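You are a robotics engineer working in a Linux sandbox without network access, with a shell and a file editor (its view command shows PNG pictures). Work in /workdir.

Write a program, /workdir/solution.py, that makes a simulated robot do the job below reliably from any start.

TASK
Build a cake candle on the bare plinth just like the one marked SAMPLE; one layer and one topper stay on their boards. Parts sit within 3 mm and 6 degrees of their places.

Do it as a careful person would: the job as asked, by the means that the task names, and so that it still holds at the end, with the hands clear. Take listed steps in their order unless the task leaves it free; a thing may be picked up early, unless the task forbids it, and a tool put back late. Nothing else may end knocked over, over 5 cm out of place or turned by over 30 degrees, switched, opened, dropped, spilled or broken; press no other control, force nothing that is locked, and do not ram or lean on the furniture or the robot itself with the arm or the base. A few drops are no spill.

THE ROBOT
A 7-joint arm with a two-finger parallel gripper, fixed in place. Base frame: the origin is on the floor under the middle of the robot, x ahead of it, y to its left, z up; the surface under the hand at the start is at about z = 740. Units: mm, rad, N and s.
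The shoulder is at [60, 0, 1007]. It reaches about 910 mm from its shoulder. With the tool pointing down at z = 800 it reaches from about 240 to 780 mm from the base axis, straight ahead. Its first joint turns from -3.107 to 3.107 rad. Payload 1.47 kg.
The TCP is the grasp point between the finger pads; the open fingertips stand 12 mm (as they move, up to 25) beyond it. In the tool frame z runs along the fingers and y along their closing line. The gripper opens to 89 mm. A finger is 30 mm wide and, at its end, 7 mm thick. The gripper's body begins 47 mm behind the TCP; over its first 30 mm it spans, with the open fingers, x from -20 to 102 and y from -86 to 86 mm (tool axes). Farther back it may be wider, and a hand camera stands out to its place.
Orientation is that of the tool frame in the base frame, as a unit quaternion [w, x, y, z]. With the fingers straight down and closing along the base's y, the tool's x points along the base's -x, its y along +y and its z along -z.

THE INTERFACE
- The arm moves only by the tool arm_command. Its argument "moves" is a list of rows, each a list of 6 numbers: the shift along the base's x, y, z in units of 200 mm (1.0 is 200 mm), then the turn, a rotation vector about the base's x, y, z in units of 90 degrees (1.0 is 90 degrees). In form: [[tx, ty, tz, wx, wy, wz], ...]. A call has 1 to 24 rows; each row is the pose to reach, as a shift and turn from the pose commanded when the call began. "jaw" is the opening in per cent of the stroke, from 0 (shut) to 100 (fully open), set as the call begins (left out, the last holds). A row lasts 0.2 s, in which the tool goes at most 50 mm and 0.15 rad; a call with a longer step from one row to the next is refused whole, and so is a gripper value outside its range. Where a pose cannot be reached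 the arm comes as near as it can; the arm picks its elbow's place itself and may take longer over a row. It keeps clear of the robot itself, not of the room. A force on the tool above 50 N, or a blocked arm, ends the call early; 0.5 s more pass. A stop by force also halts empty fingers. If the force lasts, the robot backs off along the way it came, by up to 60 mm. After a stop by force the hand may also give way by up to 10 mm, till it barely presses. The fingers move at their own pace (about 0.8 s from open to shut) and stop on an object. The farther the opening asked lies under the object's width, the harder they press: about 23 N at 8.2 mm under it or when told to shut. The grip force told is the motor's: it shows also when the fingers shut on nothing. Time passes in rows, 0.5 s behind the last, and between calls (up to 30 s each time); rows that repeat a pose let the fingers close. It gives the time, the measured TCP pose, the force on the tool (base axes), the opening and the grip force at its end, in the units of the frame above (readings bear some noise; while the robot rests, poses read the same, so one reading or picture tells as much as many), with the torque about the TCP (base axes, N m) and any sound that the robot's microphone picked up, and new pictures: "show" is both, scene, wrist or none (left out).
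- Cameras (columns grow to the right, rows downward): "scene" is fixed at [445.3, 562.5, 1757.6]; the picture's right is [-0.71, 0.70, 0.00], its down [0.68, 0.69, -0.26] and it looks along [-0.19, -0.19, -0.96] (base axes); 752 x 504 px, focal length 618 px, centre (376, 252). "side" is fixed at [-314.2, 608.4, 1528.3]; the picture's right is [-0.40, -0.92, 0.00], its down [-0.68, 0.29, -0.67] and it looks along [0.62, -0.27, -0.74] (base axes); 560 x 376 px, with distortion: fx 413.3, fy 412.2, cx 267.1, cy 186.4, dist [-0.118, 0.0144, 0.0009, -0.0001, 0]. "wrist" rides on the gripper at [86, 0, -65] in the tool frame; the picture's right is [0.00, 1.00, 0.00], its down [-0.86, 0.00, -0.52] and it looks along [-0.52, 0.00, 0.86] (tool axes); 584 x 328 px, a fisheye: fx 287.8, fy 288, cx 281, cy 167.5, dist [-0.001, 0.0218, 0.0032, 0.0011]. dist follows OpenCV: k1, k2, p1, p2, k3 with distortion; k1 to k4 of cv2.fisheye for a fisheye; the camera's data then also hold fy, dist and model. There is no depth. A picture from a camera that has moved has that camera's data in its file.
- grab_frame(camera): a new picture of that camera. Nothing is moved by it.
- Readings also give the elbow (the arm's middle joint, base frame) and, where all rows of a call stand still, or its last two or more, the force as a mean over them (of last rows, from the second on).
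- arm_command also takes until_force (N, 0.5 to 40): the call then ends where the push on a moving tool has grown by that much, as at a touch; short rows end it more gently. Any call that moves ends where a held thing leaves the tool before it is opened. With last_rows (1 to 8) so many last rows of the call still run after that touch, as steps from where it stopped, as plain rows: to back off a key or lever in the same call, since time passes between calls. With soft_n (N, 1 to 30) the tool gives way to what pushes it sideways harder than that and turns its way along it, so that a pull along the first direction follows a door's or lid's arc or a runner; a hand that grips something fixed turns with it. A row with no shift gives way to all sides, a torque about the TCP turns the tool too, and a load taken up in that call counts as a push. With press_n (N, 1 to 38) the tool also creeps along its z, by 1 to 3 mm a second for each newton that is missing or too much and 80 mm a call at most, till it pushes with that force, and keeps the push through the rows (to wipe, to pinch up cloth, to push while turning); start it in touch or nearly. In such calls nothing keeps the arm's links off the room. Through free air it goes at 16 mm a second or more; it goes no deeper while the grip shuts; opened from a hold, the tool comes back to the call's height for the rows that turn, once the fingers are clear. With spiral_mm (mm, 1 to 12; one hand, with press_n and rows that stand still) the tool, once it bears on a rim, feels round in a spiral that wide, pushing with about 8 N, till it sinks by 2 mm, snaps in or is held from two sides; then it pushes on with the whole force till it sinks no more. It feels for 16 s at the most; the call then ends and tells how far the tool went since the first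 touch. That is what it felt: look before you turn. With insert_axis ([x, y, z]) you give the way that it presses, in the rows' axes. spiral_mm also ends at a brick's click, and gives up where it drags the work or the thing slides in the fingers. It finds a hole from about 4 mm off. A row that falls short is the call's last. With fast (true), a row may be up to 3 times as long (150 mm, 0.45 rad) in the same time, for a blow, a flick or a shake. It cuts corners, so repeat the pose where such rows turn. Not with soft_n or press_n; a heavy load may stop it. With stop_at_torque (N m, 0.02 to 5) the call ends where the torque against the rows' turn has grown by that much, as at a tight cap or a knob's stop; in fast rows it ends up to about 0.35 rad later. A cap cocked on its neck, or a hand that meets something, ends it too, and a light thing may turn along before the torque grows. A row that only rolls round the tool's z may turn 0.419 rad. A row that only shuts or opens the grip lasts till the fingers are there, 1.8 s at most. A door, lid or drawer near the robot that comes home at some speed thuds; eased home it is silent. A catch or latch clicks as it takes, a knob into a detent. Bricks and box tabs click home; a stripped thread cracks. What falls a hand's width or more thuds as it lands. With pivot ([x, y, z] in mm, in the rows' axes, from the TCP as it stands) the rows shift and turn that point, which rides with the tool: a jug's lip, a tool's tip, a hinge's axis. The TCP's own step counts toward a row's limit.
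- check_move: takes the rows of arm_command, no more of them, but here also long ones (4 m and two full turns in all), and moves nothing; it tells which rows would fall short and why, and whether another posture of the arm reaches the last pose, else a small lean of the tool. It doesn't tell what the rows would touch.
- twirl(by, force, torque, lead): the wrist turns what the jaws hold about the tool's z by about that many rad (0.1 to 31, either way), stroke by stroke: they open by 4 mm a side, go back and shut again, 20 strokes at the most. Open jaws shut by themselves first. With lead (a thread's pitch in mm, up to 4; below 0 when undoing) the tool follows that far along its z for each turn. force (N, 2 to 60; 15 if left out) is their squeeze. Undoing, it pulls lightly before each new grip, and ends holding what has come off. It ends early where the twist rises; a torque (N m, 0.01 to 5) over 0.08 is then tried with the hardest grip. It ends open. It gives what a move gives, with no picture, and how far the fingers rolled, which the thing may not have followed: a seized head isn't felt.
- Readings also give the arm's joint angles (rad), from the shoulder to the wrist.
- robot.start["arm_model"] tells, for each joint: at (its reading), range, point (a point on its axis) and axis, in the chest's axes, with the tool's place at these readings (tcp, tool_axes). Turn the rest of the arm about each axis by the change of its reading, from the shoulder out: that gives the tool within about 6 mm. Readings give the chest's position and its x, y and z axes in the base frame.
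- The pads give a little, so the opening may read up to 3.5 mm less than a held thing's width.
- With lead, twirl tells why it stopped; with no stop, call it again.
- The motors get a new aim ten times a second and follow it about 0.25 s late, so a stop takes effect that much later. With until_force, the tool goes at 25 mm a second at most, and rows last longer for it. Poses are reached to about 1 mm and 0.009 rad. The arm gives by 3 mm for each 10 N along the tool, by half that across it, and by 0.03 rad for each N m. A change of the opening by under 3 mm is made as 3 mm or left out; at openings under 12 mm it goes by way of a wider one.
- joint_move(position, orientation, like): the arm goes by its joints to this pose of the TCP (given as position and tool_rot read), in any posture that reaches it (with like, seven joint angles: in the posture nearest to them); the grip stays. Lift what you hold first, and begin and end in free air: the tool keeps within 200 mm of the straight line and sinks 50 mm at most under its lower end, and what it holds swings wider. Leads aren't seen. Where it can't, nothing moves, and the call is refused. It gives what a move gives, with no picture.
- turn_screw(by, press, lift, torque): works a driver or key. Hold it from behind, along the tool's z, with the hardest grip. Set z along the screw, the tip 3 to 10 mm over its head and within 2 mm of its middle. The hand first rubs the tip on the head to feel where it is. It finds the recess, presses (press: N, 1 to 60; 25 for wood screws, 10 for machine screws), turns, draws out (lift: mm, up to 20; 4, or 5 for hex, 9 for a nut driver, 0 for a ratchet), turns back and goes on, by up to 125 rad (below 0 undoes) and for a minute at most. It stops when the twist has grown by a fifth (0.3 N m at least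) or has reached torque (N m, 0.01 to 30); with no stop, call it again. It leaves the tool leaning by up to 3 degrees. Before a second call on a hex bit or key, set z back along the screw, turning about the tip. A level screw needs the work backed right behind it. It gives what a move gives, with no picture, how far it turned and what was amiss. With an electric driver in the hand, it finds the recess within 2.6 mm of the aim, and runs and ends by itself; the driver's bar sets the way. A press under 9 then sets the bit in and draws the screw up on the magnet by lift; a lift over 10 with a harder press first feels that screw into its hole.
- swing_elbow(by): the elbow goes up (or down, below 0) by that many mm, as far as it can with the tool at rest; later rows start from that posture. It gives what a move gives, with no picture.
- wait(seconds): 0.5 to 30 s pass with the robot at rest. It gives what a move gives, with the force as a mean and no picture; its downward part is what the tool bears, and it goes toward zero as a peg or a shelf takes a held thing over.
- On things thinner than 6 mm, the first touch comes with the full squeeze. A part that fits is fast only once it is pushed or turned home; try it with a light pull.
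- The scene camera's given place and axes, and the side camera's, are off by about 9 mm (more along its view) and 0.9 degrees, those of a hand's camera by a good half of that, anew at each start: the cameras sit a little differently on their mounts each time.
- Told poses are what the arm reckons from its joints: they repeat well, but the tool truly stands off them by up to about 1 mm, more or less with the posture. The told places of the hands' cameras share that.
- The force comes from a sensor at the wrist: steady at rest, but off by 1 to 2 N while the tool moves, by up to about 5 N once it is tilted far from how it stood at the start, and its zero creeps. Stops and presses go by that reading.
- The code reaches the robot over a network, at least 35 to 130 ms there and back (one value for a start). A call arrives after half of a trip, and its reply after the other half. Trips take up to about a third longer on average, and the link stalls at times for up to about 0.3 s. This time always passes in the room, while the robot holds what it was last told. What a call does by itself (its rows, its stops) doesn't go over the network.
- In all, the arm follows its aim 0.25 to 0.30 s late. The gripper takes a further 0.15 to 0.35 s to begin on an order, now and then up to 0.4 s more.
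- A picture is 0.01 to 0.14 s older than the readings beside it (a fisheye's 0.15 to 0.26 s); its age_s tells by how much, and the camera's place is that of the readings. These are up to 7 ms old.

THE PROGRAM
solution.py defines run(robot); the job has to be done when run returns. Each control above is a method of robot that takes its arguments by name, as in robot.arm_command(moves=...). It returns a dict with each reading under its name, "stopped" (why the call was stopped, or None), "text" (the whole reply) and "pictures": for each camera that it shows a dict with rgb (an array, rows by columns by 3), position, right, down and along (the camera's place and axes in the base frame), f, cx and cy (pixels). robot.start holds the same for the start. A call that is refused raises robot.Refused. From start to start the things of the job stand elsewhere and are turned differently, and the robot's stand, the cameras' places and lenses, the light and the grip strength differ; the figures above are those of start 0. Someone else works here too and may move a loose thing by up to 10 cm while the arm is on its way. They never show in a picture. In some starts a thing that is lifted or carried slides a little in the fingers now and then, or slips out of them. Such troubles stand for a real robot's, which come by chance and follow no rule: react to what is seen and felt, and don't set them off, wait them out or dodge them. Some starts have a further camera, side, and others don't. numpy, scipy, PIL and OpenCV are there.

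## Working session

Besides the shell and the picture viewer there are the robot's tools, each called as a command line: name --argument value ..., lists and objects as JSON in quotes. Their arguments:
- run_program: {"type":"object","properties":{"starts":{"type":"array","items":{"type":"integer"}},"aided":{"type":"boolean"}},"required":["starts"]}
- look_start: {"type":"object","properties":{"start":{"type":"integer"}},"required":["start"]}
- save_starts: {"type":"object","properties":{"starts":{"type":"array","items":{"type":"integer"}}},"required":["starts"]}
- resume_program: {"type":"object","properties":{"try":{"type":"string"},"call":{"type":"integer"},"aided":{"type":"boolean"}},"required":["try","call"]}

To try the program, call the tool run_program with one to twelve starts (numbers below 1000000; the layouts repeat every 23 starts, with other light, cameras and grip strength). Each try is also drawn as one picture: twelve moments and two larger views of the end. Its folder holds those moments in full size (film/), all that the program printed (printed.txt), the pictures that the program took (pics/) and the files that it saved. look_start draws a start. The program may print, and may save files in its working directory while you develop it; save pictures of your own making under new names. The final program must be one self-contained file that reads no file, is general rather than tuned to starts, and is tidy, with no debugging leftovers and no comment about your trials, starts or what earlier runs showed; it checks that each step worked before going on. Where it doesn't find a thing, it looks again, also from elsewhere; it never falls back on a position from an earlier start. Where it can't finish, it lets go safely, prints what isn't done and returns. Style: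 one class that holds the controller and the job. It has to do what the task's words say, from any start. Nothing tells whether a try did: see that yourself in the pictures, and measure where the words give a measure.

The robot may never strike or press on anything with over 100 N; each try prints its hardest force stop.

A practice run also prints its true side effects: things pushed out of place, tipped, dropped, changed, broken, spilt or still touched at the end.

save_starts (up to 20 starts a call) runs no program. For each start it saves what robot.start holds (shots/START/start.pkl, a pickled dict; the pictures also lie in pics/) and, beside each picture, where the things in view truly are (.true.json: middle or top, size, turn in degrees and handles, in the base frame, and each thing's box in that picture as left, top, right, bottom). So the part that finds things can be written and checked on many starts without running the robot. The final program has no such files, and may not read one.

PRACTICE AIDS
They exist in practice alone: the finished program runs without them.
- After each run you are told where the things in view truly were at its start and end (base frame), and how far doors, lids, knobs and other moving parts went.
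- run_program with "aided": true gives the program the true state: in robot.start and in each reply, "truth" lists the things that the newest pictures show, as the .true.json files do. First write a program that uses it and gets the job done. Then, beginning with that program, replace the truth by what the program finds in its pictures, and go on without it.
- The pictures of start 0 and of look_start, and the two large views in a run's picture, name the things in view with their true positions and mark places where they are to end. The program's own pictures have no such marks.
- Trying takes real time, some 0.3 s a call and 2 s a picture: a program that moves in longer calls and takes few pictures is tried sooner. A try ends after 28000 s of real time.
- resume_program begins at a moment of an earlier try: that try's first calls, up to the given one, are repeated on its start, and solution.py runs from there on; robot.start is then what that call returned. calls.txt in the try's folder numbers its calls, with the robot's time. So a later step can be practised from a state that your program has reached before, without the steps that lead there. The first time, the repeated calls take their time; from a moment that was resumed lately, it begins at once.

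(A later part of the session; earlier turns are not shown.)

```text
   pink wax layer down [ 0.  -0.  18.5] yaw 0 tilt 0 w 50.0
   yellow wax layer lifted [-0.  -0.2 18.6] yaw 0 tilt 0 w 50.0
   yellow wax layer over [-0.4 -0.7 18.6] yaw 0 tilt 0 w 50.0
stopped stopped in row 18: the force on the tool changed by as much as was asked; the commanded pose now lies on the row's line, as far along as the tool got
   yellow wax layer down [-0.7  0.1 19. ] yaw 0 tilt 0 w 50.0
!! MOVED red chime candle 89.6 [880.0, 13.0, 778.0] -45.0 -> [908.0, -16.0, 778.0] -45.0 0
   cream wax layer lifted [-0.1  0.1 19.4] yaw 0 tilt 0 w 50.0
   cream wax layer over [ 0.4  0.1 18.6] yaw 0 tilt 0 w 50.0
stopped stopped in row 15: the force on the tool changed by as much as was asked; the commanded pose now lies on the row's line, as far along as the tool got
   cream wax layer down [-0.   0.6 18.8] yaw 0 tilt 0 w 50.0
   white wax layer lifted [-0.1  0.1 19.3] yaw 0 tilt 0 w 50.0
   white wax layer over [-0.2  0.  19. ] yaw 0 tilt 0 w 50.0
stopped stopped in row 12: the force on the tool changed by as much as was asked; the commanded pose now lies on the row's line, as far along as the tool got
   white wax layer down [-0.  -0.1 18.7] yaw 0 tilt 0 w 50.0
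   sw0 lifted [-0.4 -0.1 17.4] yaw 0 tilt 0 w 22.0
   sw0 over [ 0.1  0.8 17.8] yaw 0 tilt 1 w 22.0
   sw0 down [ 0.1  0.  17.3] yaw 0 tilt 1 w 22.0
   sw1 lifted [-0.5 -0.5 16.8] yaw -1 tilt 1 w 22.0
   sw1 over [-0.6 -0.3 17.1] yaw -1 tilt 1 w 22.0
stopped stopped in row 9: the force on the tool changed by as much as was asked; the commanded pose now lies on the row's line, as far along as the tool got
   sw1 down [-0.1  0.1 17.2] yaw -1 tilt 1 w 22.0
   wax heart lifted [ 0.7 -0.4 22.4] yaw -1 tilt 0 w 12.0
   wax heart over [ 0.1  0.1 23. ] yaw 0 tilt 0 w 12.0
   wax heart down [ 0.8  0.2 22.5] yaw 0 tilt 0 w 12.0
   wax strawberry lifted [ 0.  0. 20.] yaw 0 tilt 0 w 21.2
   wax strawberry over [-0.4 -0.3 20.8] yaw 0 tilt 0 w 21.2
   wax strawberry down [ 0.   0.  20.7] yaw 0 tilt 0 w 21.2
!! MOVED red chime candle 227.4 [908.0, -16.0, 778.0] -45.0 -> [880.0, 13.0, 778.0] -45.0 0
!! MOVED red chime candle 227.4 [880.0, 13.0, 778.0] -45.0 -> [908.0, -16.0, 778.0] -45.0 0
   wax macaron lifted [-0.7  0.  23. ] yaw -1 tilt 1 w 22.0
   wax macaron over [-0.9  0.7 22.9] yaw -1 tilt 1 w 22.0
   wax macaron down [-1.5 -0.  23.1] yaw 0 tilt 0 w 22.0

start 4: the program ran to its end; ended at 202 s after 144 calls; force stops 0; side effects: none; picture: runs/007_start4/film.png
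truly, at the start (base frame, mm): cake plinth middle [493.0, 521.0, 791.0], turned 33.0 degrees; brown wax layer middle [700.0, 385.0, 758.0], turned -49.0 degrees; pink wax layer middle [579.0, 280.0, 758.0], turned -49.0 degrees; yellow wax layer middle [217.0, 655.0, 758.0], turned -56.0 degrees; cream wax layer middle [639.0, 333.0, 758.0], turned -49.0 degrees; white wax layer middle [284.0, 700.0, 758.0], turned -56.0 degrees; cream swirl middle [163.0, 618.0, 761.0], turned -56.0 degrees; cream swirl middle [529.0, 237.0, 761.0], turned -49.0 degrees; wax macaron middle [563.0, 198.0, 756.0], turned -49.0 degrees; wax heart middle [495.0, 276.0, 759.0], turned -49.0 degrees; wax strawberry middle [133.0, 661.0, 759.0], turned -56.0 degrees
truly, at the end (base frame, mm): cake plinth middle [493.0, 521.0, 791.0], turned 33.0 degrees; brown wax layer middle [699.0, 385.0, 758.0], turned -49.0 degrees; pink wax layer middle [493.0, 521.0, 762.0], turned 33.0 degrees; yellow wax layer middle [493.0, 521.0, 774.0], turned -147.0 degrees; cream wax layer middle [493.0, 521.0, 786.0], turned 33.0 degrees; white wax layer middle [284.0, 699.0, 758.0], turned -56.0 degrees; cream swirl middle [515.0, 534.0, 801.0], turned -148.0 degrees; cream swirl middle [471.0, 507.0, 801.0], turned 32.0 degrees; wax macaron middle [449.0, 493.0, 805.0], turned 33.0 degrees; wax heart middle [494.0, 521.0, 807.0], turned 33.0 degrees; wax strawberry middle [513.0, 635.0, 751.0], turned 5.0 degrees; sample cake candle middle [646.0, 623.0, 791.0], turned -38.0 degrees; macaron layer board middle [612.0, 310.0, 751.0], turned -49.0 degrees; wax blueberry middle [192.0, 574.0, 756.0], turned -56.0 degrees; green wax layer middle [350.0, 744.0, 758.0], turned -56.0 degrees; strawberry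 layer board middle [256.0, 680.0, 751.0], turned -56.0 degrees
49.9
   yellow wax layer lifted [-0.4 -0.2 19.1] yaw 0 tilt 0 w 49.9
   yellow wax layer over [ 0.1 -0.1 19.6] yaw 0 tilt 0 w 49.9
   yellow wax layer down [ 0.7  0.3 18.6] yaw 0 tilt 0 w 49.9
!! MOVED red chime candle 66.1 [950.0, 83.0, 778.0] -45.0 -> [979.0, 55.0, 778.0] -45.0 0
   cream wax layer lifted [-0.2 -0.1 19.4] yaw 0 tilt 0 w 49.9
   cream wax layer over [-0.6  0.5 19.5] yaw 0 tilt 0 w 49.9
   cream wax layer down [-0.2  0.7 19.4] yaw 0 tilt 1 w 49.9
   white wax layer lifted [20.7 -4.3 84.1] yaw 7 tilt 0 w 0.0
!! LOST white wax layer
time: 95.4
position: [297.2, 682.4, 841.9]
tool_rot: [-0.003, 0.522, 0.853, 0.006]
contact_force: [-0.3, 0.1, -0.3]
moment: [-0.01, -0.06, 0.0]
gripper_width: 0.0
grasp_force: 22.9
joint angles: [1.283, 1.246, -0.209, 0.449, 0.204, 1.443, -0.852]
elbow: [154.0, 279.0, 1052.1]
out of reach, approached as far as the arm can: row 1 (row 1: the arm is stretched; short by 24.0 mm and 0.052 rad)
joints allow a turn about the tool's z of: [3.84, -2.269]
chest position: [-0.0, 0.1, 1007.0]
chest axes: [[1.0, 0.0, 0.0], [0.0, 1.0, 0.0], [0.0, 0.0, 1.0]]
{'name': 'white wax layer', 'centre': [284.0, 700.0, 758.0], 'size': [136.0, 50.0, 12.0], 'yaw': -56.0, 'tilt': 0, 'foot_top_z': [752.0, 764.0]}
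   sw0 lifted [-0.8 -0.2 17.2] yaw 0 tilt 0 w 22.1
   sw0 over [-0.2 -0.2 16.7] yaw 0 tilt 0 w 22.1
   sw0 down [-0.6  0.3 17. ] yaw 0 tilt 0 w 22.1
!! MOVED red chime candle 123.4 [979.0, 55.0, 778.0] -45.0 -> [950.0, 83.0, 778.0] -45.0 0
   sw1 lifted [-0.2 -0.  17.7] yaw 0 tilt 0 w 22.1
   sw1 over [ 0.5  0.4 18. ] yaw 0 tilt 0 w 22.1
   sw1 down [ 0.3  0.2 18.3] yaw 0 tilt 0 w 22.1
   wax heart lifted [-0.3  0.1 23.3] yaw 0 tilt 0 w 12.0
   wax heart over [-0.1  0.6 23.5] yaw 0 tilt 0 w 12.0
   wax heart down [-0.  -0.2 22.9] yaw 0 tilt 0 w 12.0
   wax strawberry lifted [ 0.7  0.4 20.3] yaw 0 tilt 1 w 21.2
   wax strawberry over [ 0.9  0.8 20.3] yaw 0 tilt 1 w 21.2
stopped stopped in row 6: the force on the tool changed by as much as was asked; the commanded pose now lies on the row's line, as far along as the tool got
   wax strawberry down [ 1.   0.7 20.5] yaw 0 tilt 1 w 21.2
!! MOVED wax strawberry 179.9 [134.0, 661.0, 759.0] -56.0 -> [513.0, 635.0, 751.0] 5.0 101
!! MOVED red chime candle 185.2 [950.0, 83.0, 778.0] -45.0 -> [979.0, 55.0, 778.0] -45.0 0
   wax macaron lifted [-0.7 -0.1 23.5] yaw 0 tilt 1 w 22.1
   wax macaron over [-0.6  0.6 22.6] yaw 0 tilt 0 w 22.1
   wax macaron down [-0.7 -0.  23.6] yaw 0 tilt 1 w 22.1

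start 5: the program ran to its end; ended at 212 s after 149 calls; force stops 0; side effects: none; picture: runs/007_start5/film.png
truly, at the start (base frame, mm): cake plinth middle [394.0, 354.0, 791.0], turned 32.0 degrees; brown wax layer middle [692.0, 198.0, 758.0], turned -66.0 degrees; pink wax layer middle [546.0, 134.0, 758.0], turned -66.0 degrees; yellow wax layer middle [233.0, 480.0, 758.0], turned -47.0 degrees; cream wax layer middle [619.0, 166.0, 758.0], turned -66.0 degrees; white wax layer middle [292.0, 534.0, 758.0], turned -47.0 degrees; cream swirl middle [184.0, 435.0, 761.0], turned -47.0 degrees; cream swirl middle [485.0, 108.0, 761.0], turned -66.0 degrees; wax macaron middle [506.0, 60.0, 756.0], turned -66.0 degrees; wax heart middle [464.0, 156.0, 759.0], turned -66.0 degrees; wax strawberry middle [149.0, 473.0, 759.0], turned -47.0 degrees; wax blueberry middle [220.0, 397.0, 756.0], turned -47.0 degrees; strawberry layer board middle [267.0, 511.0, 751.0], turned -47.0 degrees; green wax layer middle [350.0, 589.0, 758.0], turned -47.0 degrees
truly, at the end (base frame, mm): cake plinth middle [394.0, 354.0, 791.0], turned 32.0 degrees; brown wax layer middle [394.0, 354.0, 762.0], turned 33.0 degrees; pink wax layer middle [394.0, 354.0, 774.0], turned 33.0 degrees; yellow wax layer middle [394.0, 354.0, 786.0], turned -148.0 degrees; cream wax layer middle [619.0, 165.0, 758.0], turned -66.0 degrees; white wax layer middle [394.0, 355.0, 798.0], turned -148.0 degrees; cream swirl middle [211.0, 427.0, 761.0], turned -111.0 degrees; cream swirl middle [372.0, 340.0, 813.0], turned 31.0 degrees; wax macaron middle [350.0, 327.0, 808.0], turned 32.0 degrees; wax heart middle [394.0, 355.0, 811.0], turned 34.0 degrees; wax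 strawberry middle [438.0, 382.0, 811.0], turned -159.0 degrees; wax blueberry middle [220.0, 395.0, 756.0], turned -47.0 degrees; strawberry layer board middle [266.0, 510.0, 751.0], turned -47.0 degrees; sample cake candle middle [555.0, 488.0, 791.0], turned -70.0 degrees; green wax layer middle [349.0, 588.0, 758.0], turned -47.0 degrees; macaron layer board middle [588.0, 153.0, 751.0], turned -66.0 degrees
 wax layer', 'centre': [619.0, 165.0, 758.0], 'size': [136.0, 50.0, 12.0], 'yaw': -66.0, 'tilt': 0, 'foot_top_z': [752.0, 764.0]}
   white wax layer lifted [ 0.   0.5 18. ] yaw 0 tilt 0 w 50.0
   white wax layer over [-0.2 -0.  18.2] yaw 0 tilt 0 w 50.0
   white wax layer down [ 0.4 -0.2 18.8] yaw 0 tilt 0 w 50.0
   sw0 lifted [ 0.4 -0.2 17.8] yaw 0 tilt 0 w 22.0
stopped stopped in row 4: the held thing left the tool; the commanded pose is now the measured one
time: 125.6
position: [240.5, 419.1, 895.1]
tool_rot: [0.0, 0.584, 0.812, 0.0]
contact_force: [0.1, -0.2, 0.1]
moment: [0.02, 0.02, 0.0]
gripper_width: 0.0
grasp_force: 21.5
joint angles: [1.208, 0.044, -0.042, 2.21, 0.002, 0.888, -0.73]
elbow: [84.9, 60.1, 1297.1]
joints allow a turn about the tool's z of: [3.665, -2.269]
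chest position: [-0.0, 0.0, 1007.0]
chest axes: [[1.0, 0.0, 0.0], [0.0, 1.0, 0.0], [0.0, 0.0, 1.0]]
heard: thud
stopped in row 4: the held thing left the tool; the commanded pose is now the measured one
   sw0 over [ 16.9 -25.5 134.1] yaw -40 tilt 0 w 0.0
!! LOST sw0
time: 125.6
position: [240.5, 419.1, 895.1]
tool_rot: [0.0, 0.584, 0.812, 0.0]
contact_force: [0.1, -0.2, 0.1]
moment: [0.02, 0.02, 0.0]
gripper_width: 0.0
grasp_force: 21.5
joint angles: [1.208, 0.044, -0.042, 2.21, 0.002, 0.888, -0.73]
elbow: [84.9, 60.1, 1297.1]
joints allow a turn about the tool's z of: [3.665, -2.269]
chest position: [-0.0, 0.0, 1007.0]
chest axes: [[1.0, 0.0, 0.0], [0.0, 1.0, 0.0], [0.0, 0.0, 1.0]]
heard: thud
stopped in row 4: the held thing left the tool; the commanded pose is now the measured one
{'name': 'cream swirl', 'centre': [211.0, 427.0, 761.0], 'size': [22.0, 22.0, 18.0], 'yaw': -111.0, 'tilt': 0, 'foot_top_z': [752.0, 770.0]}
   sw1 lifted [-0.1  0.  17.5] yaw 0 tilt 0 w 22.0
   sw1 over [-0.5 -0.4 17.7] yaw -1 tilt 1 w 22.0
   sw1 down [-0.5  0.2 17.8] yaw -1 tilt 0 w 22.0
   wax heart lifted [ 0.5 -0.3 23.2] yaw 0 tilt 1 w 12.0
   wax heart over [-0.5  0.5 22.4] yaw 0 tilt 0 w 12.0
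   wax heart down [ 0.3 -0.5 22.9] yaw 0 tilt 1 w 12.0
   wax strawberry lifted [ 0.1 -0.5 20.5] yaw 0 tilt 1 w 21.2
   wax strawberry over [ 0.6  0.7 19. ] yaw -11 tilt 1 w 20.8
   wax strawberry down [-0.1 -0.1 18.6] yaw -11 tilt 1 w 20.8
!! MOVED red chime candle 197.0 [943.0, -122.0, 778.0] -45.0 -> [915.0, -93.0, 778.0] -45.0 0
   wax macaron lifted [-0.2  0.1 22.9] yaw 0 tilt 0 w 22.0
   wax macaron over [-0.3 -0.6 22.9] yaw -1 tilt 0 w 22.0
   wax macaron down [-0.7 -0.  22.5] yaw -1 tilt 0 w 22.0

start 6: the program ran to its end; ended at 226 s after 158 calls; force stops 0; side effects: none; picture: runs/007_start6/film.png
truly, at the start (base frame, mm): cake plinth middle [263.0, 412.0, 791.0], turned -141.0 degrees; brown wax layer middle [581.0, 360.0, 758.0], turned -44.0 degrees; pink wax layer middle [470.0, 245.0, 758.0], turned -44.0 degrees; yellow wax layer middle [147.0, 579.0, 758.0], turned -40.0 degrees; cream wax layer middle [526.0, 303.0, 758.0], turned -44.0 degrees; white wax layer middle [198.0, 641.0, 758.0], turned -40.0 degrees; cream swirl middle [105.0, 529.0, 761.0], turned -40.0 degrees; cream swirl middle [424.0, 198.0, 761.0], turned -44.0 degrees; wax macaron middle [461.0, 162.0, 756.0], turned -44.0 degrees; wax heart middle [386.0, 234.0, 759.0], turned -44.0 degrees; wax strawberry middle [65.0, 562.0, 759.0], turned -40.0 degrees; macaron layer board middle [502.0, 278.0, 751.0], turned -44.0 degrees; sample cake candle middle [492.0, 576.0, 791.0], turned -70.0 degrees; wax blueberry middle [145.0, 495.0, 756.0], turned -39.0 degrees
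truly, at the end (base frame, mm): cake plinth middle [263.0, 413.0, 791.0], turned -141.0 degrees; brown wax layer middle [263.0, 412.0, 762.0], turned 39.0 degrees; pink wax layer middle [263.0, 413.0, 774.0], turned 39.0 degrees; yellow wax layer middle [264.0, 413.0, 786.0], turned -141.0 degrees; cream wax layer middle [263.0, 413.0, 798.0], turned 39.0 degrees; white wax layer middle [264.0, 413.0, 810.0], turned -142.0 degrees; cream swirl middle [284.0, 429.0, 825.0], turned -141.0 degrees; cream swirl middle [243.0, 397.0, 825.0], turned 38.0 degrees; wax macaron middle [223.0, 381.0, 820.0], turned 39.0 degrees; wax heart middle [264.0, 413.0, 823.0], turned 38.0 degrees; wax strawberry middle [305.0, 445.0, 823.0], turned -143.0 degrees; wax blueberry middle [145.0, 495.0, 756.0], turned -39.0 degrees; strawberry layer board middle [176.0, 614.0, 751.0], turned -39.0 degrees; macaron layer board middle [500.0, 278.0, 751.0], turned -44.0 degrees; green wax layer middle [248.0, 703.0, 758.0], turned -39.0 degrees; sample cake candle middle [492.0, 576.0, 791.0], turned -70.0 degrees
d in row 18: the force on the tool changed by as much as was asked; the commanded pose now lies on the row's line, as far along as the tool got
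   yellow wax layer down [ 0.2  0.6 19.6] yaw 0 tilt 0 w 50.0
   cream wax layer lifted [ 0.1 -0.5 18.5] yaw 0 tilt 0 w 50.0
   cream wax layer over [-0.4 -0.4 18.4] yaw 0 tilt 0 w 50.0
stopped stopped in row 15: the force on the tool changed by as much as was asked; the commanded pose now lies on the row's line, as far along as the tool got
   cream wax layer down [ 0.1 -0.2 18.2] yaw 0 tilt 1 w 50.0
   white wax layer lifted [-0.9 -0.1 19.8] yaw 0 tilt 0 w 50.0
   white wax layer over [ 0.1  0.2 19.6] yaw 0 tilt 0 w 50.0
stopped stopped in row 12: the force on the tool changed by as much as was asked; the commanded pose now lies on the row's line, as far along as the tool got
   white wax layer down [-0.1 -0.2 19.4] yaw 0 tilt 0 w 50.0
   sw0 lifted [ 0.2 -0.1 18.1] yaw 1 tilt 0 w 22.0
   sw0 over [ 0.3 -0.2 17.6] yaw 1 tilt 0 w 22.0
stopped stopped in row 9: the force on the tool changed by as much as was asked; the commanded pose now lies on the row's line, as far along as the tool got
   sw0 down [ 0.4 -0.3 17.7] yaw 1 tilt 0 w 22.0
   sw1 lifted [-0.1  0.3 18. ] yaw 0 tilt 0 w 22.0
   sw1 over [-0.6 -0.1 17.7] yaw -1 tilt 0 w 22.0
stopped stopped in row 9: the force on the tool changed by as much as was asked; the commanded pose now lies on the row's line, as far along as the tool got
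   sw1 down [-0.2  0.6 17.3] yaw 0 tilt 0 w 22.0
   wax heart lifted [-0.8 -0.3 22.5] yaw 0 tilt 0 w 12.0
   wax heart over [-1.1  0.5 22.7] yaw 0 tilt 0 w 12.0
stopped stopped in row 5: the force on the tool changed by as much as was asked; the commanded pose now lies on the row's line, as far along as the tool got
   wax heart down [-0.7  0.  22.6] yaw 0 tilt 0 w 12.0
   wax strawberry lifted [ 0.2 -0.3 19.9] yaw 0 tilt 0 w 21.2
   wax strawberry over [ 0.7 -0.1 20.8] yaw -1 tilt 0 w 21.2
stopped stopped in row 5: the force on the tool changed by as much as was asked; the commanded pose now lies on the row's line, as far along as the tool got
   wax strawberry down [ 0.6  0.4 20.9] yaw -1 tilt 0 w 21.2
   wax macaron lifted [ 0.1 -0.5 23.6] yaw 0 tilt 0 w 22.0
   wax macaron over [ 0.5  0.2 23.4] yaw 0 tilt 1 w 22.0
stopped stopped in row 5: the force on the tool changed by as much as was asked; the commanded pose now lies on the row's line, as far along as the tool got
   wax macaron down [ 0.4 -0.3 22.8] yaw 0 tilt 1 w 22.0

start 7: the program ran to its end; ended at 265 s after 171 calls; force stops 0; side effects: none; picture: runs/007_start7/film.png
truly, at the start (base frame, mm): cake plinth middle [451.0, 341.0, 791.0], turned -69.0 degrees; brown wax layer middle [724.0, 237.0, 758.0], turned -59.0 degrees; pink wax layer middle [586.0, 155.0, 758.0], turned -59.0 degrees; yellow wax layer middle [232.0, 527.0, 758.0], turned -27.0 degrees; cream wax layer middle [655.0, 196.0, 758.0], turned -59.0 degrees; white wax layer middle [268.0, 599.0, 758.0], turned -27.0 degrees; cream swirl middle [202.0, 468.0, 761.0], turned -27.0 degrees; cream swirl middle [530.0, 121.0, 761.0], turned -59.0 degrees; wax macaron middle [556.0, 76.0, 756.0], turned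 -59.0 degrees; wax heart middle [503.0, 166.0, 759.0], turned -59.0 degrees; wax strawberry middle [156.0, 492.0, 759.0], turned -27.0 degrees; macaron layer board middle [626.0, 178.0, 751.0], turned -59.0 degrees; sample cake candle middle [592.0, 468.0, 791.0], turned -69.0 degrees; wax blueberry middle [249.0, 445.0, 756.0], turned -27.0 degrees
truly, at the end (base frame, mm): cake plinth middle [451.0, 342.0, 791.0], turned -69.0 degrees; brown wax layer middle [451.0, 342.0, 762.0], turned 111.0 degrees; pink wax layer middle [451.0, 341.0, 774.0], turned 111.0 degrees; yellow wax layer middle [451.0, 342.0, 786.0], turned -69.0 degrees; cream wax layer middle [451.0, 342.0, 798.0], turned 111.0 degrees; white wax layer middle [451.0, 342.0, 810.0], turned -69.0 degrees; cream swirl middle [442.0, 366.0, 825.0], turned -68.0 degrees; cream swirl middle [460.0, 318.0, 825.0], turned 111.0 degrees; wax macaron middle [470.0, 294.0, 820.0], turned 111.0 degrees; wax heart middle [451.0, 342.0, 823.0], turned 111.0 degrees; wax strawberry middle [433.0, 391.0, 823.0], turned -63.0 degrees; sample cake candle middle [592.0, 468.0, 791.0], turned -69.0 degrees; macaron layer board middle [625.0, 178.0, 751.0], turned -59.0 degrees; wax blueberry middle [249.0, 444.0, 756.0], turned -26.0 degrees; strawberry layer board middle [252.0, 567.0, 751.0], turned -26.0 degrees; green wax layer middle [303.0, 670.0, 758.0], turned -26.0 degrees
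 18.5] yaw 0 tilt 0 w 50.0
!! MOVED red chime candle 95.6 [950.0, -58.0, 778.0] -45.0 -> [979.0, -86.0, 778.0] -45.0 0
   cream wax layer lifted [-0.2 -0.9 18.5] yaw 0 tilt 0 w 50.0
   cream wax layer over [ 1.4  0.1 19.3] yaw 0 tilt 0 w 50.0
stopped stopped in row 15: the force on the tool changed by as much as was asked; the commanded pose now lies on the row's line, as far along as the tool got
   cream wax layer down [ 0.7  0.4 19. ] yaw 0 tilt 0 w 50.0
   white wax layer lifted [-0. -0. 19.] yaw 0 tilt 0 w 50.0
   white wax layer over [-0.1  0.1 18.8] yaw 0 tilt 0 w 50.0
stopped stopped in row 12: the force on the tool changed by as much as was asked; the commanded pose now lies on the row's line, as far along as the tool got
   white wax layer down [ 0.1 -0.6 18.8] yaw 0 tilt 0 w 50.0
   sw0 lifted [-0.6  0.3 17.2] yaw 0 tilt 0 w 21.8
   sw0 over [-0.8  0.2 17.7] yaw 0 tilt 0 w 21.8
stopped stopped in row 9: the force on the tool changed by as much as was asked; the commanded pose now lies on the row's line, as far along as the tool got
   sw0 down [-0.6 -0.  17.2] yaw 0 tilt 0 w 21.8
   sw1 lifted [ 0.3 -0.9 18.7] yaw 0 tilt 1 w 21.8
   sw1 over [ 1.4  0.3 18.6] yaw 0 tilt 0 w 21.8
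stopped stopped in row 9: the force on the tool changed by as much as was asked; the commanded pose now lies on the row's line, as far along as the tool got
   sw1 down [ 1.2 -0.2 18.1] yaw 0 tilt 0 w 21.8
   wax heart lifted [ 1.1  0.  23.3] yaw 0 tilt 1 w 11.8
   wax heart over [ 1.8  0.1 23.6] yaw 0 tilt 1 w 11.8
stopped stopped in row 5: the force on the tool changed by as much as was asked; the commanded pose now lies on the row's line, as far along as the tool got
   wax heart down [ 1.7  0.6 23.1] yaw 0 tilt 1 w 11.8
   wax strawberry lifted [ 1.   0.  20.9] yaw 1 tilt 0 w 21.1
   wax strawberry over [ 0.3 -0.3 19.9] yaw 6 tilt 1 w 20.7
stopped stopped in row 5: the force on the tool changed by as much as was asked; the commanded pose now lies on the row's line, as far along as the tool got
   wax strawberry down [ 0.4  0.  19.5] yaw 6 tilt 1 w 20.7
!! MOVED red chime candle 244.9 [979.0, -86.0, 778.0] -45.0 -> [950.0, -58.0, 778.0] -45.0 0
   wax macaron lifted [-0.1 -0.1 24. ] yaw 0 tilt 2 w 21.8
   wax macaron over [ 0.1  0.3 23.3] yaw 0 tilt 2 w 21.8
stopped stopped in row 5: the force on the tool changed by as much as was asked; the commanded pose now lies on the row's line, as far along as the tool got
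   wax macaron down [ 0.7 -0.2 23.9] yaw 0 tilt 2 w 21.8

start 8: the program ran to its end; ended at 230 s after 158 calls; force stops 0; side effects: none; picture: runs/007_start8/film.png
truly, at the start (base frame, mm): cake plinth middle [477.0, 427.0, 791.0], turned 50.0 degrees; brown wax layer middle [737.0, 243.0, 758.0], turned -54.0 degrees; pink wax layer middle [607.0, 150.0, 758.0], turned -54.0 degrees; yellow wax layer middle [233.0, 534.0, 758.0], turned -31.0 degrees; cream wax layer middle [672.0, 196.0, 758.0], turned -54.0 degrees; white wax layer middle [274.0, 602.0, 758.0], turned -31.0 degrees; cream swirl middle [199.0, 477.0, 761.0], turned -31.0 degrees; cream swirl middle [553.0, 111.0, 761.0], turned -54.0 degrees; wax macaron middle [584.0, 69.0, 756.0], turned -54.0 degrees; wax heart middle [523.0, 153.0, 759.0], turned -54.0 degrees; wax strawberry middle [155.0, 504.0, 759.0], turned -31.0 degrees; wax blueberry middle [244.0, 450.0, 756.0], turned -31.0 degrees; strawberry layer board middle [257.0, 573.0, 751.0], turned -31.0 degrees; green wax layer middle [316.0, 671.0, 758.0], turned -31.0 degrees
truly, at the end (base frame, mm): cake plinth middle [476.0, 427.0, 791.0], turned 50.0 degrees; brown wax layer middle [476.0, 426.0, 762.0], turned 50.0 degrees; pink wax layer middle [476.0, 427.0, 774.0], turned 50.0 degrees; yellow wax layer middle [477.0, 427.0, 786.0], turned -130.0 degrees; cream wax layer middle [476.0, 427.0, 798.0], turned 50.0 degrees; white wax layer middle [477.0, 427.0, 810.0], turned -130.0 degrees; cream swirl middle [493.0, 447.0, 825.0], turned -130.0 degrees; cream swirl middle [460.0, 407.0, 825.0], turned 50.0 degrees; wax macaron middle [443.0, 388.0, 820.0], turned 50.0 degrees; wax heart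 middle [476.0, 427.0, 823.0], turned 50.0 degrees; wax strawberry middle [510.0, 467.0, 823.0], turned -114.0 degrees; sample cake candle middle [634.0, 484.0, 791.0], turned -47.0 degrees; wax blueberry middle [244.0, 449.0, 756.0], turned -31.0 degrees; strawberry layer board middle [257.0, 572.0, 751.0], turned -31.0 degrees; macaron layer board middle [643.0, 176.0, 751.0], turned -54.0 degrees; green wax layer middle [315.0, 670.0, 758.0], turned -31.0 degrees
4 19.4] yaw 0 tilt 0 w 50.0
   yellow wax layer over [-0.7 -0.  18.7] yaw 0 tilt 0 w 50.0
   yellow wax layer down [-0.6 -0.1 19.3] yaw 0 tilt 0 w 50.0
!! MOVED red chime candle 81.9 [979.0, -86.0, 778.0] -45.0 -> [950.0, -58.0, 778.0] -45.0 0
!! MOVED red chime candle 81.9 [950.0, -58.0, 778.0] -45.0 -> [979.0, -86.0, 778.0] -45.0 0
   cream wax layer lifted [-0.3 -0.5 23.2] yaw 0 tilt 1 w 50.0
   cream wax layer over [ 0.1 -0.  23.8] yaw 0 tilt 0 w 50.0
stopped stopped in row 15: the force on the tool changed by as much as was asked; the commanded pose now lies on the row's line, as far along as the tool got
   cream wax layer down [-0.4  0.  23.1] yaw 0 tilt 0 w 50.0
   white wax layer lifted [-1.  -0.1 19.1] yaw 0 tilt 1 w 50.0
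   white wax layer over [-0.3  0.7 18.7] yaw 0 tilt 0 w 50.0
   white wax layer down [-0.6 -0.1 18.8] yaw 0 tilt 0 w 50.0
   sw0 lifted [-0.4  0.5 17.5] yaw 0 tilt 0 w 21.9
   sw0 over [-0.9 -0.3 16.9] yaw 0 tilt 0 w 21.9
stopped stopped in row 9: the force on the tool changed by as much as was asked; the commanded pose now lies on the row's line, as far along as the tool got
   sw0 down [-0.5  0.4 17.2] yaw 0 tilt 0 w 21.9
!! MOVED red chime candle 149.4 [979.0, -86.0, 778.0] -45.0 -> [950.0, -58.0, 778.0] -45.0 0
   sw1 lifted [-0.1 -0.2 17.2] yaw 0 tilt 0 w 21.9
   sw1 over [ 0.2  0.  16.6] yaw 0 tilt 1 w 21.9
stopped stopped in row 9: the force on the tool changed by as much as was asked; the commanded pose now lies on the row's line, as far along as the tool got
   sw1 down [ 0.1  0.3 17.6] yaw 0 tilt 1 w 21.9
   wax heart lifted [-0.6  0.  23.3] yaw 0 tilt 0 w 12.1
   wax heart over [-0.6  0.6 23.4] yaw 0 tilt 0 w 12.1
stopped stopped in row 5: the force on the tool changed by as much as was asked; the commanded pose now lies on the row's line, as far along as the tool got
   wax heart down [-0.4  0.1 22.8] yaw 0 tilt 0 w 12.1
   wax strawberry lifted [ 0.6 -0.1 20.9] yaw 0 tilt 0 w 21.2
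   wax strawberry over [ 0.9  0.  19.5] yaw 16 tilt 2 w 20.7
   wax strawberry down [ 0.1  0.3 18.8] yaw 16 tilt 2 w 20.7
!! MOVED red chime candle 213.6 [950.0, -58.0, 778.0] -45.0 -> [979.0, -86.0, 778.0] -45.0 0
   wax macaron lifted [ 0.3  0.5 23. ] yaw 0 tilt 0 w 21.9
   wax macaron over [ 0.4  0.4 22.9] yaw 0 tilt 0 w 21.9
stopped stopped in row 5: the force on the tool changed by as much as was asked; the commanded pose now lies on the row's line, as far along as the tool got
   wax macaron down [ 0.7 -0.  22.9] yaw 0 tilt 0 w 21.9

start 9: the program ran to its end; ended at 170 s after 131 calls; force stops 0; side effects: none; picture: runs/007_start9/film.png
truly, at the start (base frame, mm): cake plinth middle [475.0, 438.0, 791.0], turned -46.0 degrees; brown wax layer middle [709.0, 310.0, 758.0], turned -46.0 degrees; pink wax layer middle [593.0, 200.0, 758.0], turned -46.0 degrees; yellow wax layer middle [218.0, 548.0, 758.0], turned -58.0 degrees; cream wax layer middle [651.0, 255.0, 758.0], turned -46.0 degrees; white wax layer middle [287.0, 590.0, 758.0], turned -58.0 degrees; cream swirl middle [162.0, 514.0, 761.0], turned -58.0 degrees; cream swirl middle [545.0, 154.0, 761.0], turned -46.0 degrees; wax macaron middle [581.0, 117.0, 756.0], turned -46.0 degrees; wax heart middle [510.0, 192.0, 759.0], turned -46.0 degrees; wax strawberry middle [135.0, 558.0, 759.0], turned -58.0 degrees
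truly, at the end (base frame, mm): cake plinth middle [475.0, 438.0, 791.0], turned -46.0 degrees; brown wax layer middle [708.0, 309.0, 758.0], turned -46.0 degrees; pink wax layer middle [425.0, 383.0, 746.0], turned 133.0 degrees; yellow wax layer middle [218.0, 548.0, 758.0], turned -58.0 degrees; cream wax layer middle [632.0, 274.0, 758.0], turned -26.0 degrees; white wax layer middle [287.0, 590.0, 758.0], turned -58.0 degrees; cream swirl middle [162.0, 514.0, 761.0], turned -58.0 degrees; cream swirl middle [492.0, 420.0, 765.0], turned 133.0 degrees; wax macaron middle [512.0, 400.0, 769.0], turned 133.0 degrees; wax heart middle [477.0, 433.0, 772.0], turned 131.0 degrees; wax strawberry middle [135.0, 558.0, 759.0], turned -58.0 degrees; sample cake candle middle [568.0, 544.0, 791.0], turned -72.0 degrees; macaron layer board middle [626.0, 231.0, 751.0], turned -46.0 degrees; green wax layer middle [355.0, 632.0, 758.0], turned -58.0 degrees; strawberry layer board middle [258.0, 572.0, 751.0], turned -58.0 degrees; wax blueberry middle [189.0, 470.0, 756.0], turned -58.0 degrees
est position: [0.0, -0.0, 1006.9]
chest axes: [[1.0, 0.0, 0.0], [0.0, 1.0, 0.0], [0.0, 0.0, 1.0]]
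{'name': 'white wax layer', 'centre': [287.0, 590.0, 758.0], 'size': [136.0, 50.0, 12.0], 'yaw': -58.0, 'tilt': 0, 'foot_top_z': [752.0, 764.0]}
   sw0 lifted [ 170.1 -144.7  124.3] yaw -4 tilt 0 w 0.0
!! LOST sw0
time: 77.6
position: [378.0, 458.4, 885.8]
tool_rot: [-0.001, 0.456, 0.89, 0.009]
contact_force: [0.0, 0.0, 0.1]
moment: [0.0, -0.02, 0.0]
gripper_width: 0.0
grasp_force: 22.4
joint angles: [3.061, -1.096, -1.623, 1.735, -1.115, 1.431, -0.578]
elbow: [324.8, 31.0, 1138.0]
out of reach, approached as far as the arm can: row 1 (row 1: joint 1 at its end (1 is at the shoulder); short by 31.0 mm and 0.0 rad)
joints allow a turn about the tool's z of: [3.665, -2.443]
chest position: [0.0, -0.0, 1006.9]
chest axes: [[1.0, 0.0, 0.0], [0.0, 1.0, 0.0], [0.0, 0.0, 1.0]]
{'name': 'cream swirl', 'centre': [162.0, 514.0, 761.0], 'size': [22.0, 22.0, 18.0], 'yaw': -58.0, 'tilt': 0, 'foot_top_z': [752.0, 770.0]}
!! MOVED red chime candle 87.3 [979.0, -16.0, 778.0] -45.0 -> [950.0, 13.0, 778.0] -45.0 0
   sw1 lifted [ 1.1 -0.2 18. ] yaw 0 tilt 0 w 22.1
   sw1 over [ 1.  -0.  17.9] yaw -1 tilt 0 w 22.1
   sw1 down [ 1.2 -0.4 17.7] yaw 0 tilt 0 w 22.1
   wax heart lifted [-0.1  0.4 24.9] yaw 0 tilt 0 w 12.0
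   wax heart over [-0.1  0.3 25. ] yaw 0 tilt 0 w 12.0
   wax heart down [ 0.5 -0.2 24.7] yaw 0 tilt 1 w 12.0
   wax strawberry lifted [ 273.1 -155.6  114.6] yaw -8 tilt 0 w 0.0
!! LOST wax strawberry
time: 140.9
position: [429.2, 448.0, 874.4]
tool_rot: [0.001, 0.423, 0.906, 0.003]
contact_force: [0.1, -0.1, -0.1]
moment: [0.03, 0.01, 0.01]
gripper_width: 0.0
grasp_force: 21.9
joint angles: [3.063, -1.262, -1.555, 1.618, -1.264, 1.566, -0.726]
elbow: [341.9, 30.1, 1097.0]
out of reach, approached as far as the arm can: row 1 (row 1: joint 1 at its end (1 is at the shoulder); short by 31.0 mm and 0.017 rad)
joints allow a turn about the tool's z of: [3.665, -2.269]
chest position: [0.0, -0.0, 1006.9]
chest axes: [[1.0, 0.0, 0.0], [0.0, 1.0, 0.0], [0.0, 0.0, 1.0]]
{'name': 'wax strawberry', 'centre': [135.0, 558.0, 759.0], 'size': [21.0, 21.0, 33.0], 'yaw': -58.0, 'tilt': 0, 'foot_top_z': [743.0, 776.0]}
!! MOVED red chime candle 150.5 [950.0, 13.0, 778.0] -45.0 -> [979.0, -16.0, 778.0] -45.0 0
   wax macaron lifted [ 0.1  0.3 23.5] yaw 0 tilt 1 w 22.1
   wax macaron over [-0.6  0.  22.9] yaw -1 tilt 1 w 22.1
   wax macaron down [-0.8 -0.2 22.8] yaw 0 tilt 0 w 22.1

start 10: the program ran to its end; ended at 229 s after 160 calls; force stops 0; side effects: none; picture: runs/007_start10/film.png
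truly, at the start (base frame, mm): cake plinth middle [497.0, 475.0, 791.0], turned -59.0 degrees; brown wax layer middle [725.0, 411.0, 758.0], turned -28.0 degrees; pink wax layer middle [650.0, 270.0, 758.0], turned -28.0 degrees; yellow wax layer middle [279.0, 595.0, 758.0], turned -56.0 degrees; cream wax layer middle [687.0, 341.0, 758.0], turned -28.0 degrees; white wax layer middle [346.0, 640.0, 758.0], turned -56.0 degrees; cream swirl middle [225.0, 558.0, 761.0], turned -56.0 degrees; cream swirl middle [618.0, 212.0, 761.0], turned -28.0 degrees; wax macaron middle [664.0, 188.0, 756.0], turned -28.0 degrees; wax heart middle [573.0, 237.0, 759.0], turned -28.0 degrees; wax strawberry middle [196.0, 601.0, 759.0], turned -56.0 degrees; wax blueberry middle [254.0, 515.0, 756.0], turned -56.0 degrees
truly, at the end (base frame, mm): cake plinth middle [497.0, 475.0, 791.0], turned -59.0 degrees; brown wax layer middle [725.0, 411.0, 758.0], turned -28.0 degrees; pink wax layer middle [497.0, 475.0, 762.0], turned 121.0 degrees; yellow wax layer middle [498.0, 474.0, 774.0], turned -60.0 degrees; cream wax layer middle [498.0, 475.0, 786.0], turned 121.0 degrees; white wax layer middle [497.0, 475.0, 798.0], turned -59.0 degrees; cream swirl middle [484.0, 497.0, 813.0], turned -70.0 degrees; cream swirl middle [511.0, 453.0, 813.0], turned 124.0 degrees; wax macaron middle [524.0, 431.0, 808.0], turned 120.0 degrees; wax heart middle [498.0, 475.0, 811.0], turned 124.0 degrees; wax strawberry middle [471.0, 520.0, 811.0], turned -59.0 degrees; sample cake candle middle [605.0, 596.0, 791.0], turned -17.0 degrees; macaron layer board middle [670.0, 311.0, 751.0], turned -28.0 degrees; green wax layer middle [412.0, 685.0, 758.0], turned -56.0 degrees; wax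 blueberry middle [254.0, 515.0, 756.0], turned -56.0 degrees; strawberry layer board middle [318.0, 621.0, 751.0], turned -56.0 degrees
, 0.018, 0.001]
contact_force: [0.2, -0.1, 0.1]
moment: [0.01, 0.02, 0.0]
gripper_width: 0.0
grasp_force: 16.6
joint angles: [0.607, 1.136, -0.122, 0.454, 0.11, 1.55, 0.517]
elbow: [299.9, 159.0, 1083.2]
out of reach, approached as far as the arm can: row 1 (row 1: the arm is stretched; short by 19.0 mm and 0.122 rad)
joints allow a turn about the tool's z of: [2.618, -3.665]
chest position: [0.0, 0.1, 1006.9]
chest axes: [[1.0, 0.0, 0.0], [0.0, 1.0, 0.0], [0.0, 0.0, 1.0]]
{'name': 'brown wax layer', 'centre': [725.0, 411.0, 758.0], 'size': [136.0, 50.0, 12.0], 'yaw': -28.0, 'tilt': 0, 'foot_top_z': [752.0, 764.0]}
   pink wax layer lifted [-1.  -0.5 18.6] yaw 0 tilt 1 w 50.0
   pink wax layer over [-1.6  1.2 18.4] yaw 1 tilt 1 w 50.0
   pink wax layer down [-1.6  1.4 18.9] yaw 0 tilt 1 w 50.0
   yellow wax layer lifted [ 0.3  1.  17.7] yaw 0 tilt 0 w 50.0
   yellow wax layer over [ 0.4  0.3 18.3] yaw 0 tilt 0 w 50.0
stopped stopped in row 5: the force on the tool changed by as much as was asked; the commanded pose now lies on the row's line, as far along as the tool got
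   yellow wax layer down [ 0.1  0.9 17.7] yaw 0 tilt 0 w 50.0
   cream wax layer lifted [-0.2  0.1 18.3] yaw 0 tilt 0 w 50.0
   cream wax layer over [-1.2  0.8 17.9] yaw 0 tilt 0 w 50.0
   cream wax layer down [-0.2  0.2 17.8] yaw 0 tilt 0 w 50.0
   white wax layer lifted [ 0.9  0.6 19.3] yaw 0 tilt 0 w 50.0
   white wax layer over [ 0.7  0.8 19. ] yaw 0 tilt 0 w 50.0
   white wax layer down [ 0.7  0.3 18.8] yaw 0 tilt 0 w 50.0
   sw0 lifted [ 0.5  0.9 16.9] yaw 0 tilt 0 w 22.0
   sw0 over [ 0.5  0.9 16.6] yaw 0 tilt 1 w 22.0
stopped stopped in row 5: the force on the tool changed by as much as was asked; the commanded pose now lies on the row's line, as far along as the tool got
   sw0 down [ 0.6  1.2 16.3] yaw 0 tilt 0 w 22.0
   sw1 lifted [-0.3  0.3 16.5] yaw 0 tilt 0 w 22.0
   sw1 over [-1.2  0.8 16.5] yaw 0 tilt 0 w 22.0
   sw1 down [-0.6  0.6 17. ] yaw 0 tilt 0 w 22.0
   wax heart lifted [-0.3 -0.5 22.9] yaw 0 tilt 2 w 12.5
   wax heart over [-0.4  0.7 22.7] yaw 0 tilt 2 w 12.5
   wax heart down [-0.8  0.7 22.4] yaw 0 tilt 2 w 12.5
   wax strawberry lifted [ 0.2  1.2 19.5] yaw 0 tilt 1 w 21.2
   wax strawberry over [-0.3  0.1 19.6] yaw 0 tilt 1 w 21.2
   wax strawberry down [-0.1  0.8 19.9] yaw 0 tilt 1 w 21.2
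   wax macaron lifted [ 0.2 -0.1 23.9] yaw -1 tilt 0 w 22.0
   wax macaron over [-1.3  1.1 23.8] yaw -1 tilt 0 w 22.0
   wax macaron down [-0.6  0.4 23.6] yaw -1 tilt 0 w 22.0

start 17: the program ran to its end; ended at 221 s after 154 calls; force stops 0; side effects: none; picture: runs/007_start17/film.png
truly, at the start (base frame, mm): cake plinth middle [418.0, 517.0, 791.0], turned -47.0 degrees; brown wax layer middle [723.0, 425.0, 758.0], turned -46.0 degrees; pink wax layer middle [607.0, 315.0, 758.0], turned -46.0 degrees; yellow wax layer middle [256.0, 660.0, 758.0], turned -46.0 degrees; cream wax layer middle [665.0, 370.0, 758.0], turned -46.0 degrees; white wax layer middle [314.0, 716.0, 758.0], turned -46.0 degrees; cream swirl middle [209.0, 615.0, 761.0], turned -46.0 degrees; cream swirl middle [560.0, 269.0, 761.0], turned -46.0 degrees; wax macaron middle [595.0, 231.0, 756.0], turned -46.0 degrees; wax heart middle [501.0, 241.0, 756.0], turned -54.0 degrees; wax strawberry middle [173.0, 653.0, 759.0], turned -46.0 degrees; macaron layer board middle [640.0, 346.0, 751.0], turned -46.0 degrees
truly, at the end (base frame, mm): cake plinth middle [417.0, 518.0, 791.0], turned -47.0 degrees; brown wax layer middle [722.0, 425.0, 758.0], turned -46.0 degrees; pink wax layer middle [417.0, 518.0, 762.0], turned 133.0 degrees; yellow wax layer middle [417.0, 517.0, 774.0], turned -47.0 degrees; cream wax layer middle [417.0, 518.0, 786.0], turned 133.0 degrees; white wax layer middle [314.0, 715.0, 758.0], turned -46.0 degrees; cream swirl middle [400.0, 537.0, 801.0], turned -27.0 degrees; cream swirl middle [435.0, 499.0, 801.0], turned 116.0 degrees; wax macaron middle [451.0, 481.0, 805.0], turned 132.0 degrees; wax heart middle [416.0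, 518.0, 807.0], turned 133.0 degrees; wax strawberry middle [381.0, 555.0, 808.0], turned -48.0 degrees; sample cake candle middle [572.0, 632.0, 791.0], turned -35.0 degrees; wax blueberry middle [245.0, 577.0, 756.0], turned -46.0 degrees; macaron layer board middle [640.0, 346.0, 751.0], turned -46.0 degrees; strawberry layer board middle [290.0, 692.0, 751.0], turned -46.0 degrees; green wax layer middle [372.0, 771.0, 758.0], turned -46.0 degrees
0, 0.0], [0.0, 1.0, 0.0], [0.0, 0.0, 1.0]]
{'name': 'brown wax layer', 'centre': [723.0, 425.0, 758.0], 'size': [136.0, 50.0, 12.0], 'yaw': -46.0, 'tilt': 0, 'foot_top_z': [752.0, 764.0]}
   pink wax layer lifted [ 0.6  0.5 17.9] yaw 0 tilt 0 w 50.1
   pink wax layer over [ 1.2 -0.1 17.7] yaw 0 tilt 0 w 50.1
   pink wax layer down [ 1.7  0.1 17.9] yaw 0 tilt 0 w 50.1
   yellow wax layer lifted [ 0.6 -0.3 18.9] yaw 0 tilt 0 w 50.1
   yellow wax layer over [ 0.5 -0.6 19.1] yaw 0 tilt 0 w 50.1
stopped stopped in row 5: the force on the tool changed by as much as was asked; the commanded pose now lies on the row's line, as far along as the tool got
   yellow wax layer down [ 1.2 -0.1 18.4] yaw 0 tilt 0 w 50.1
   cream wax layer lifted [ 0.1  0.2 19. ] yaw 0 tilt 0 w 50.1
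   cream wax layer over [ 0.5 -0.9 18.8] yaw 0 tilt 0 w 50.1
   cream wax layer down [ 0.8  0.1 19. ] yaw 0 tilt 0 w 50.1
   white wax layer lifted [ 62.5  21.7 122.2] yaw 0 tilt 0 w 0.0
!! LOST white wax layer
time: 96.3
position: [341.3, 655.9, 880.3]
tool_rot: [0.001, 0.393, 0.919, 0.0]
contact_force: [0.3, 0.1, 0.3]
moment: [-0.02, 0.05, -0.01]
gripper_width: 0.0
grasp_force: 22.8
joint angles: [1.178, 1.223, -0.068, 0.372, 0.063, 1.548, -1.18]
elbow: [174.9, 270.0, 1057.9]
out of reach, approached as far as the arm can: row 1 (row 1: the arm is stretched; short by 33.0 mm and 0.0 rad)
joints allow a turn about the tool's z of: [4.363, -1.92]
chest position: [0.1, 0.2, 1007.0]
chest axes: [[1.0, 0.0, 0.0], [0.0, 1.0, 0.0], [0.0, 0.0, 1.0]]
{'name': 'white wax layer', 'centre': [314.0, 716.0, 758.0], 'size': [136.0, 50.0, 12.0], 'yaw': -46.0, 'tilt': 0, 'foot_top_z': [752.0, 764.0]}
   sw0 lifted [ 1.1 -0.6 17.9] yaw 0 tilt 0 w 22.0
   sw0 over [ 0.9 -0.4 18.5] yaw 0 tilt 0 w 22.0
   sw0 down [ 1.2 -0.1 18. ] yaw 0 tilt 0 w 22.0
   sw1 lifted [ 0.4  0.3 18.8] yaw -1 tilt 0 w 22.0
   sw1 over [ 0.3 -0.1 18.5] yaw 0 tilt 0 w 22.0
   sw1 down [ 1.4 -0.5 17.9] yaw 0 tilt 0 w 22.0
   wax heart lifted [ 0.2  0.8 22.8] yaw 0 tilt 0 w 12.0
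   wax heart over [ 0.8 -0.9 23.3] yaw 0 tilt 0 w 12.0
   wax heart down [ 0.3 -0.6 23. ] yaw 0 tilt 0 w 12.0
   wax strawberry lifted [-0.3  0.  21.4] yaw -1 tilt 1 w 21.2
   wax strawberry over [-0.3 -0.5 20.9] yaw 0 tilt 1 w 21.2
   wax strawberry down [ 0.  -0.2 20.5] yaw 0 tilt 0 w 21.2
   wax macaron lifted [ 0.2  0.4 23.5] yaw 0 tilt 2 w 22.0
   wax macaron over [ 0.9 -0.5 22.8] yaw 0 tilt 2 w 22.0
   wax macaron down [ 1.4  0.2 23. ] yaw -1 tilt 2 w 22.0

start 21: the program ran to its end; ended at 225 s after 158 calls; force stops 0; side effects: none; picture: runs/007_start21/film.png
truly, at the start (base frame, mm): cake plinth middle [425.0, 370.0, 791.0], turned 28.0 degrees; brown wax layer middle [693.0, 255.0, 758.0], turned -66.0 degrees; pink wax layer middle [546.0, 190.0, 758.0], turned -66.0 degrees; yellow wax layer middle [183.0, 498.0, 758.0], turned -50.0 degrees; cream wax layer middle [619.0, 222.0, 758.0], turned -66.0 degrees; white wax layer middle [244.0, 549.0, 758.0], turned -50.0 degrees; cream swirl middle [132.0, 456.0, 761.0], turned -50.0 degrees; cream swirl middle [486.0, 163.0, 761.0], turned -66.0 degrees; wax macaron middle [507.0, 116.0, 756.0], turned -66.0 degrees; wax heart middle [465.0, 211.0, 759.0], turned -66.0 degrees; wax strawberry middle [48.0, 525.0, 756.0], turned 131.0 degrees; wax blueberry middle [165.0, 416.0, 756.0], turned -50.0 degrees; strawberry layer board middle [218.0, 527.0, 751.0], turned -50.0 degrees; green wax layer middle [306.0, 600.0, 758.0], turned -50.0 degrees
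truly, at the end (base frame, mm): cake plinth middle [425.0, 370.0, 791.0], turned 28.0 degrees; brown wax layer middle [425.0, 370.0, 762.0], turned 28.0 degrees; pink wax layer middle [426.0, 371.0, 774.0], turned 28.0 degrees; yellow wax layer middle [425.0, 371.0, 786.0], turned -152.0 degrees; cream wax layer middle [425.0, 371.0, 798.0], turned 28.0 degrees; white wax layer middle [425.0, 370.0, 810.0], turned -152.0 degrees; cream swirl middle [448.0, 382.0, 825.0], turned -152.0 degrees; cream swirl middle [403.0, 358.0, 825.0], turned 28.0 degrees; wax macaron middle [379.0, 346.0, 820.0], turned 28.0 degrees; wax heart middle [425.0, 370.0, 823.0], turned -152.0 degrees; wax strawberry middle [471.0, 395.0, 823.0], turned 29.0 degrees; wax blueberry middle [166.0, 415.0, 756.0], turned -50.0 degrees; sample cake candle middle [537.0, 535.0, 791.0], turned -19.0 degrees; strawberry layer board middle [218.0, 527.0, 751.0], turned -50.0 degrees; macaron layer board middle [588.0, 209.0, 751.0], turned -66.0 degrees; green wax layer middle [306.0, 600.0, 758.0], turned -50.0 degrees
d in row 18: the force on the tool changed by as much as was asked; the commanded pose now lies on the row's line, as far along as the tool got
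   yellow wax layer down [ 0.3 -0.5 18.9] yaw 0 tilt 1 w 49.9
   cream wax layer lifted [ 0.  -0.7 19.3] yaw 0 tilt 0 w 49.9
   cream wax layer over [ 0.3  0.5 18.7] yaw 0 tilt 0 w 49.9
stopped stopped in row 15: the force on the tool changed by as much as was asked; the commanded pose now lies on the row's line, as far along as the tool got
   cream wax layer down [ 0.5 -0.2 19. ] yaw 0 tilt 0 w 49.9
   white wax layer lifted [-1.  -0.2 18.9] yaw 0 tilt 0 w 49.9
   white wax layer over [-0.8 -0.1 19.4] yaw 0 tilt 0 w 49.9
stopped stopped in row 12: the force on the tool changed by as much as was asked; the commanded pose now lies on the row's line, as far along as the tool got
   white wax layer down [-0.5 -0.3 19.4] yaw 0 tilt 0 w 49.9
   sw0 lifted [-0.4 -0.4 16.7] yaw -1 tilt 0 w 22.1
   sw0 over [-0.3 -0.  17.4] yaw -1 tilt 0 w 22.1
stopped stopped in row 9: the force on the tool changed by as much as was asked; the commanded pose now lies on the row's line, as far along as the tool got
   sw0 down [-0.2  0.3 17.2] yaw -1 tilt 0 w 22.1
   sw1 lifted [-0.6 -0.  17.6] yaw 0 tilt 0 w 22.1
   sw1 over [ 0.  -0.  17.3] yaw 0 tilt 0 w 22.1
stopped stopped in row 9: the force on the tool changed by as much as was asked; the commanded pose now lies on the row's line, as far along as the tool got
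   sw1 down [-0.1  0.  17.3] yaw 0 tilt 0 w 22.1
   wax heart lifted [ 1.   0.6 23.4] yaw 0 tilt 1 w 12.0
   wax heart over [ 0.7 -0.2 23. ] yaw 0 tilt 1 w 12.0
stopped stopped in row 4: the force on the tool changed by as much as was asked; the commanded pose now lies on the row's line, as far along as the tool got
   wax heart down [ 0.4 -0.  22.4] yaw 0 tilt 1 w 12.0
   wax strawberry lifted [-0.3  0.2 20.7] yaw 1 tilt 0 w 21.2
   wax strawberry over [-0.1  0.1 20.1] yaw 1 tilt 0 w 21.2
stopped stopped in row 5: the force on the tool changed by as much as was asked; the commanded pose now lies on the row's line, as far along as the tool got
   wax strawberry down [-0.1  0.1 20.9] yaw 1 tilt 0 w 21.2
   wax macaron lifted [ 0.2 -0.5 23.6] yaw 0 tilt 2 w 22.1
   wax macaron over [ 0.2  0.3 22.6] yaw 0 tilt 2 w 22.1
stopped stopped in row 5: the force on the tool changed by as much as was asked; the commanded pose now lies on the row's line, as far along as the tool got
   wax macaron down [-0.1 -0.5 22.8] yaw 0 tilt 2 w 22.1
```

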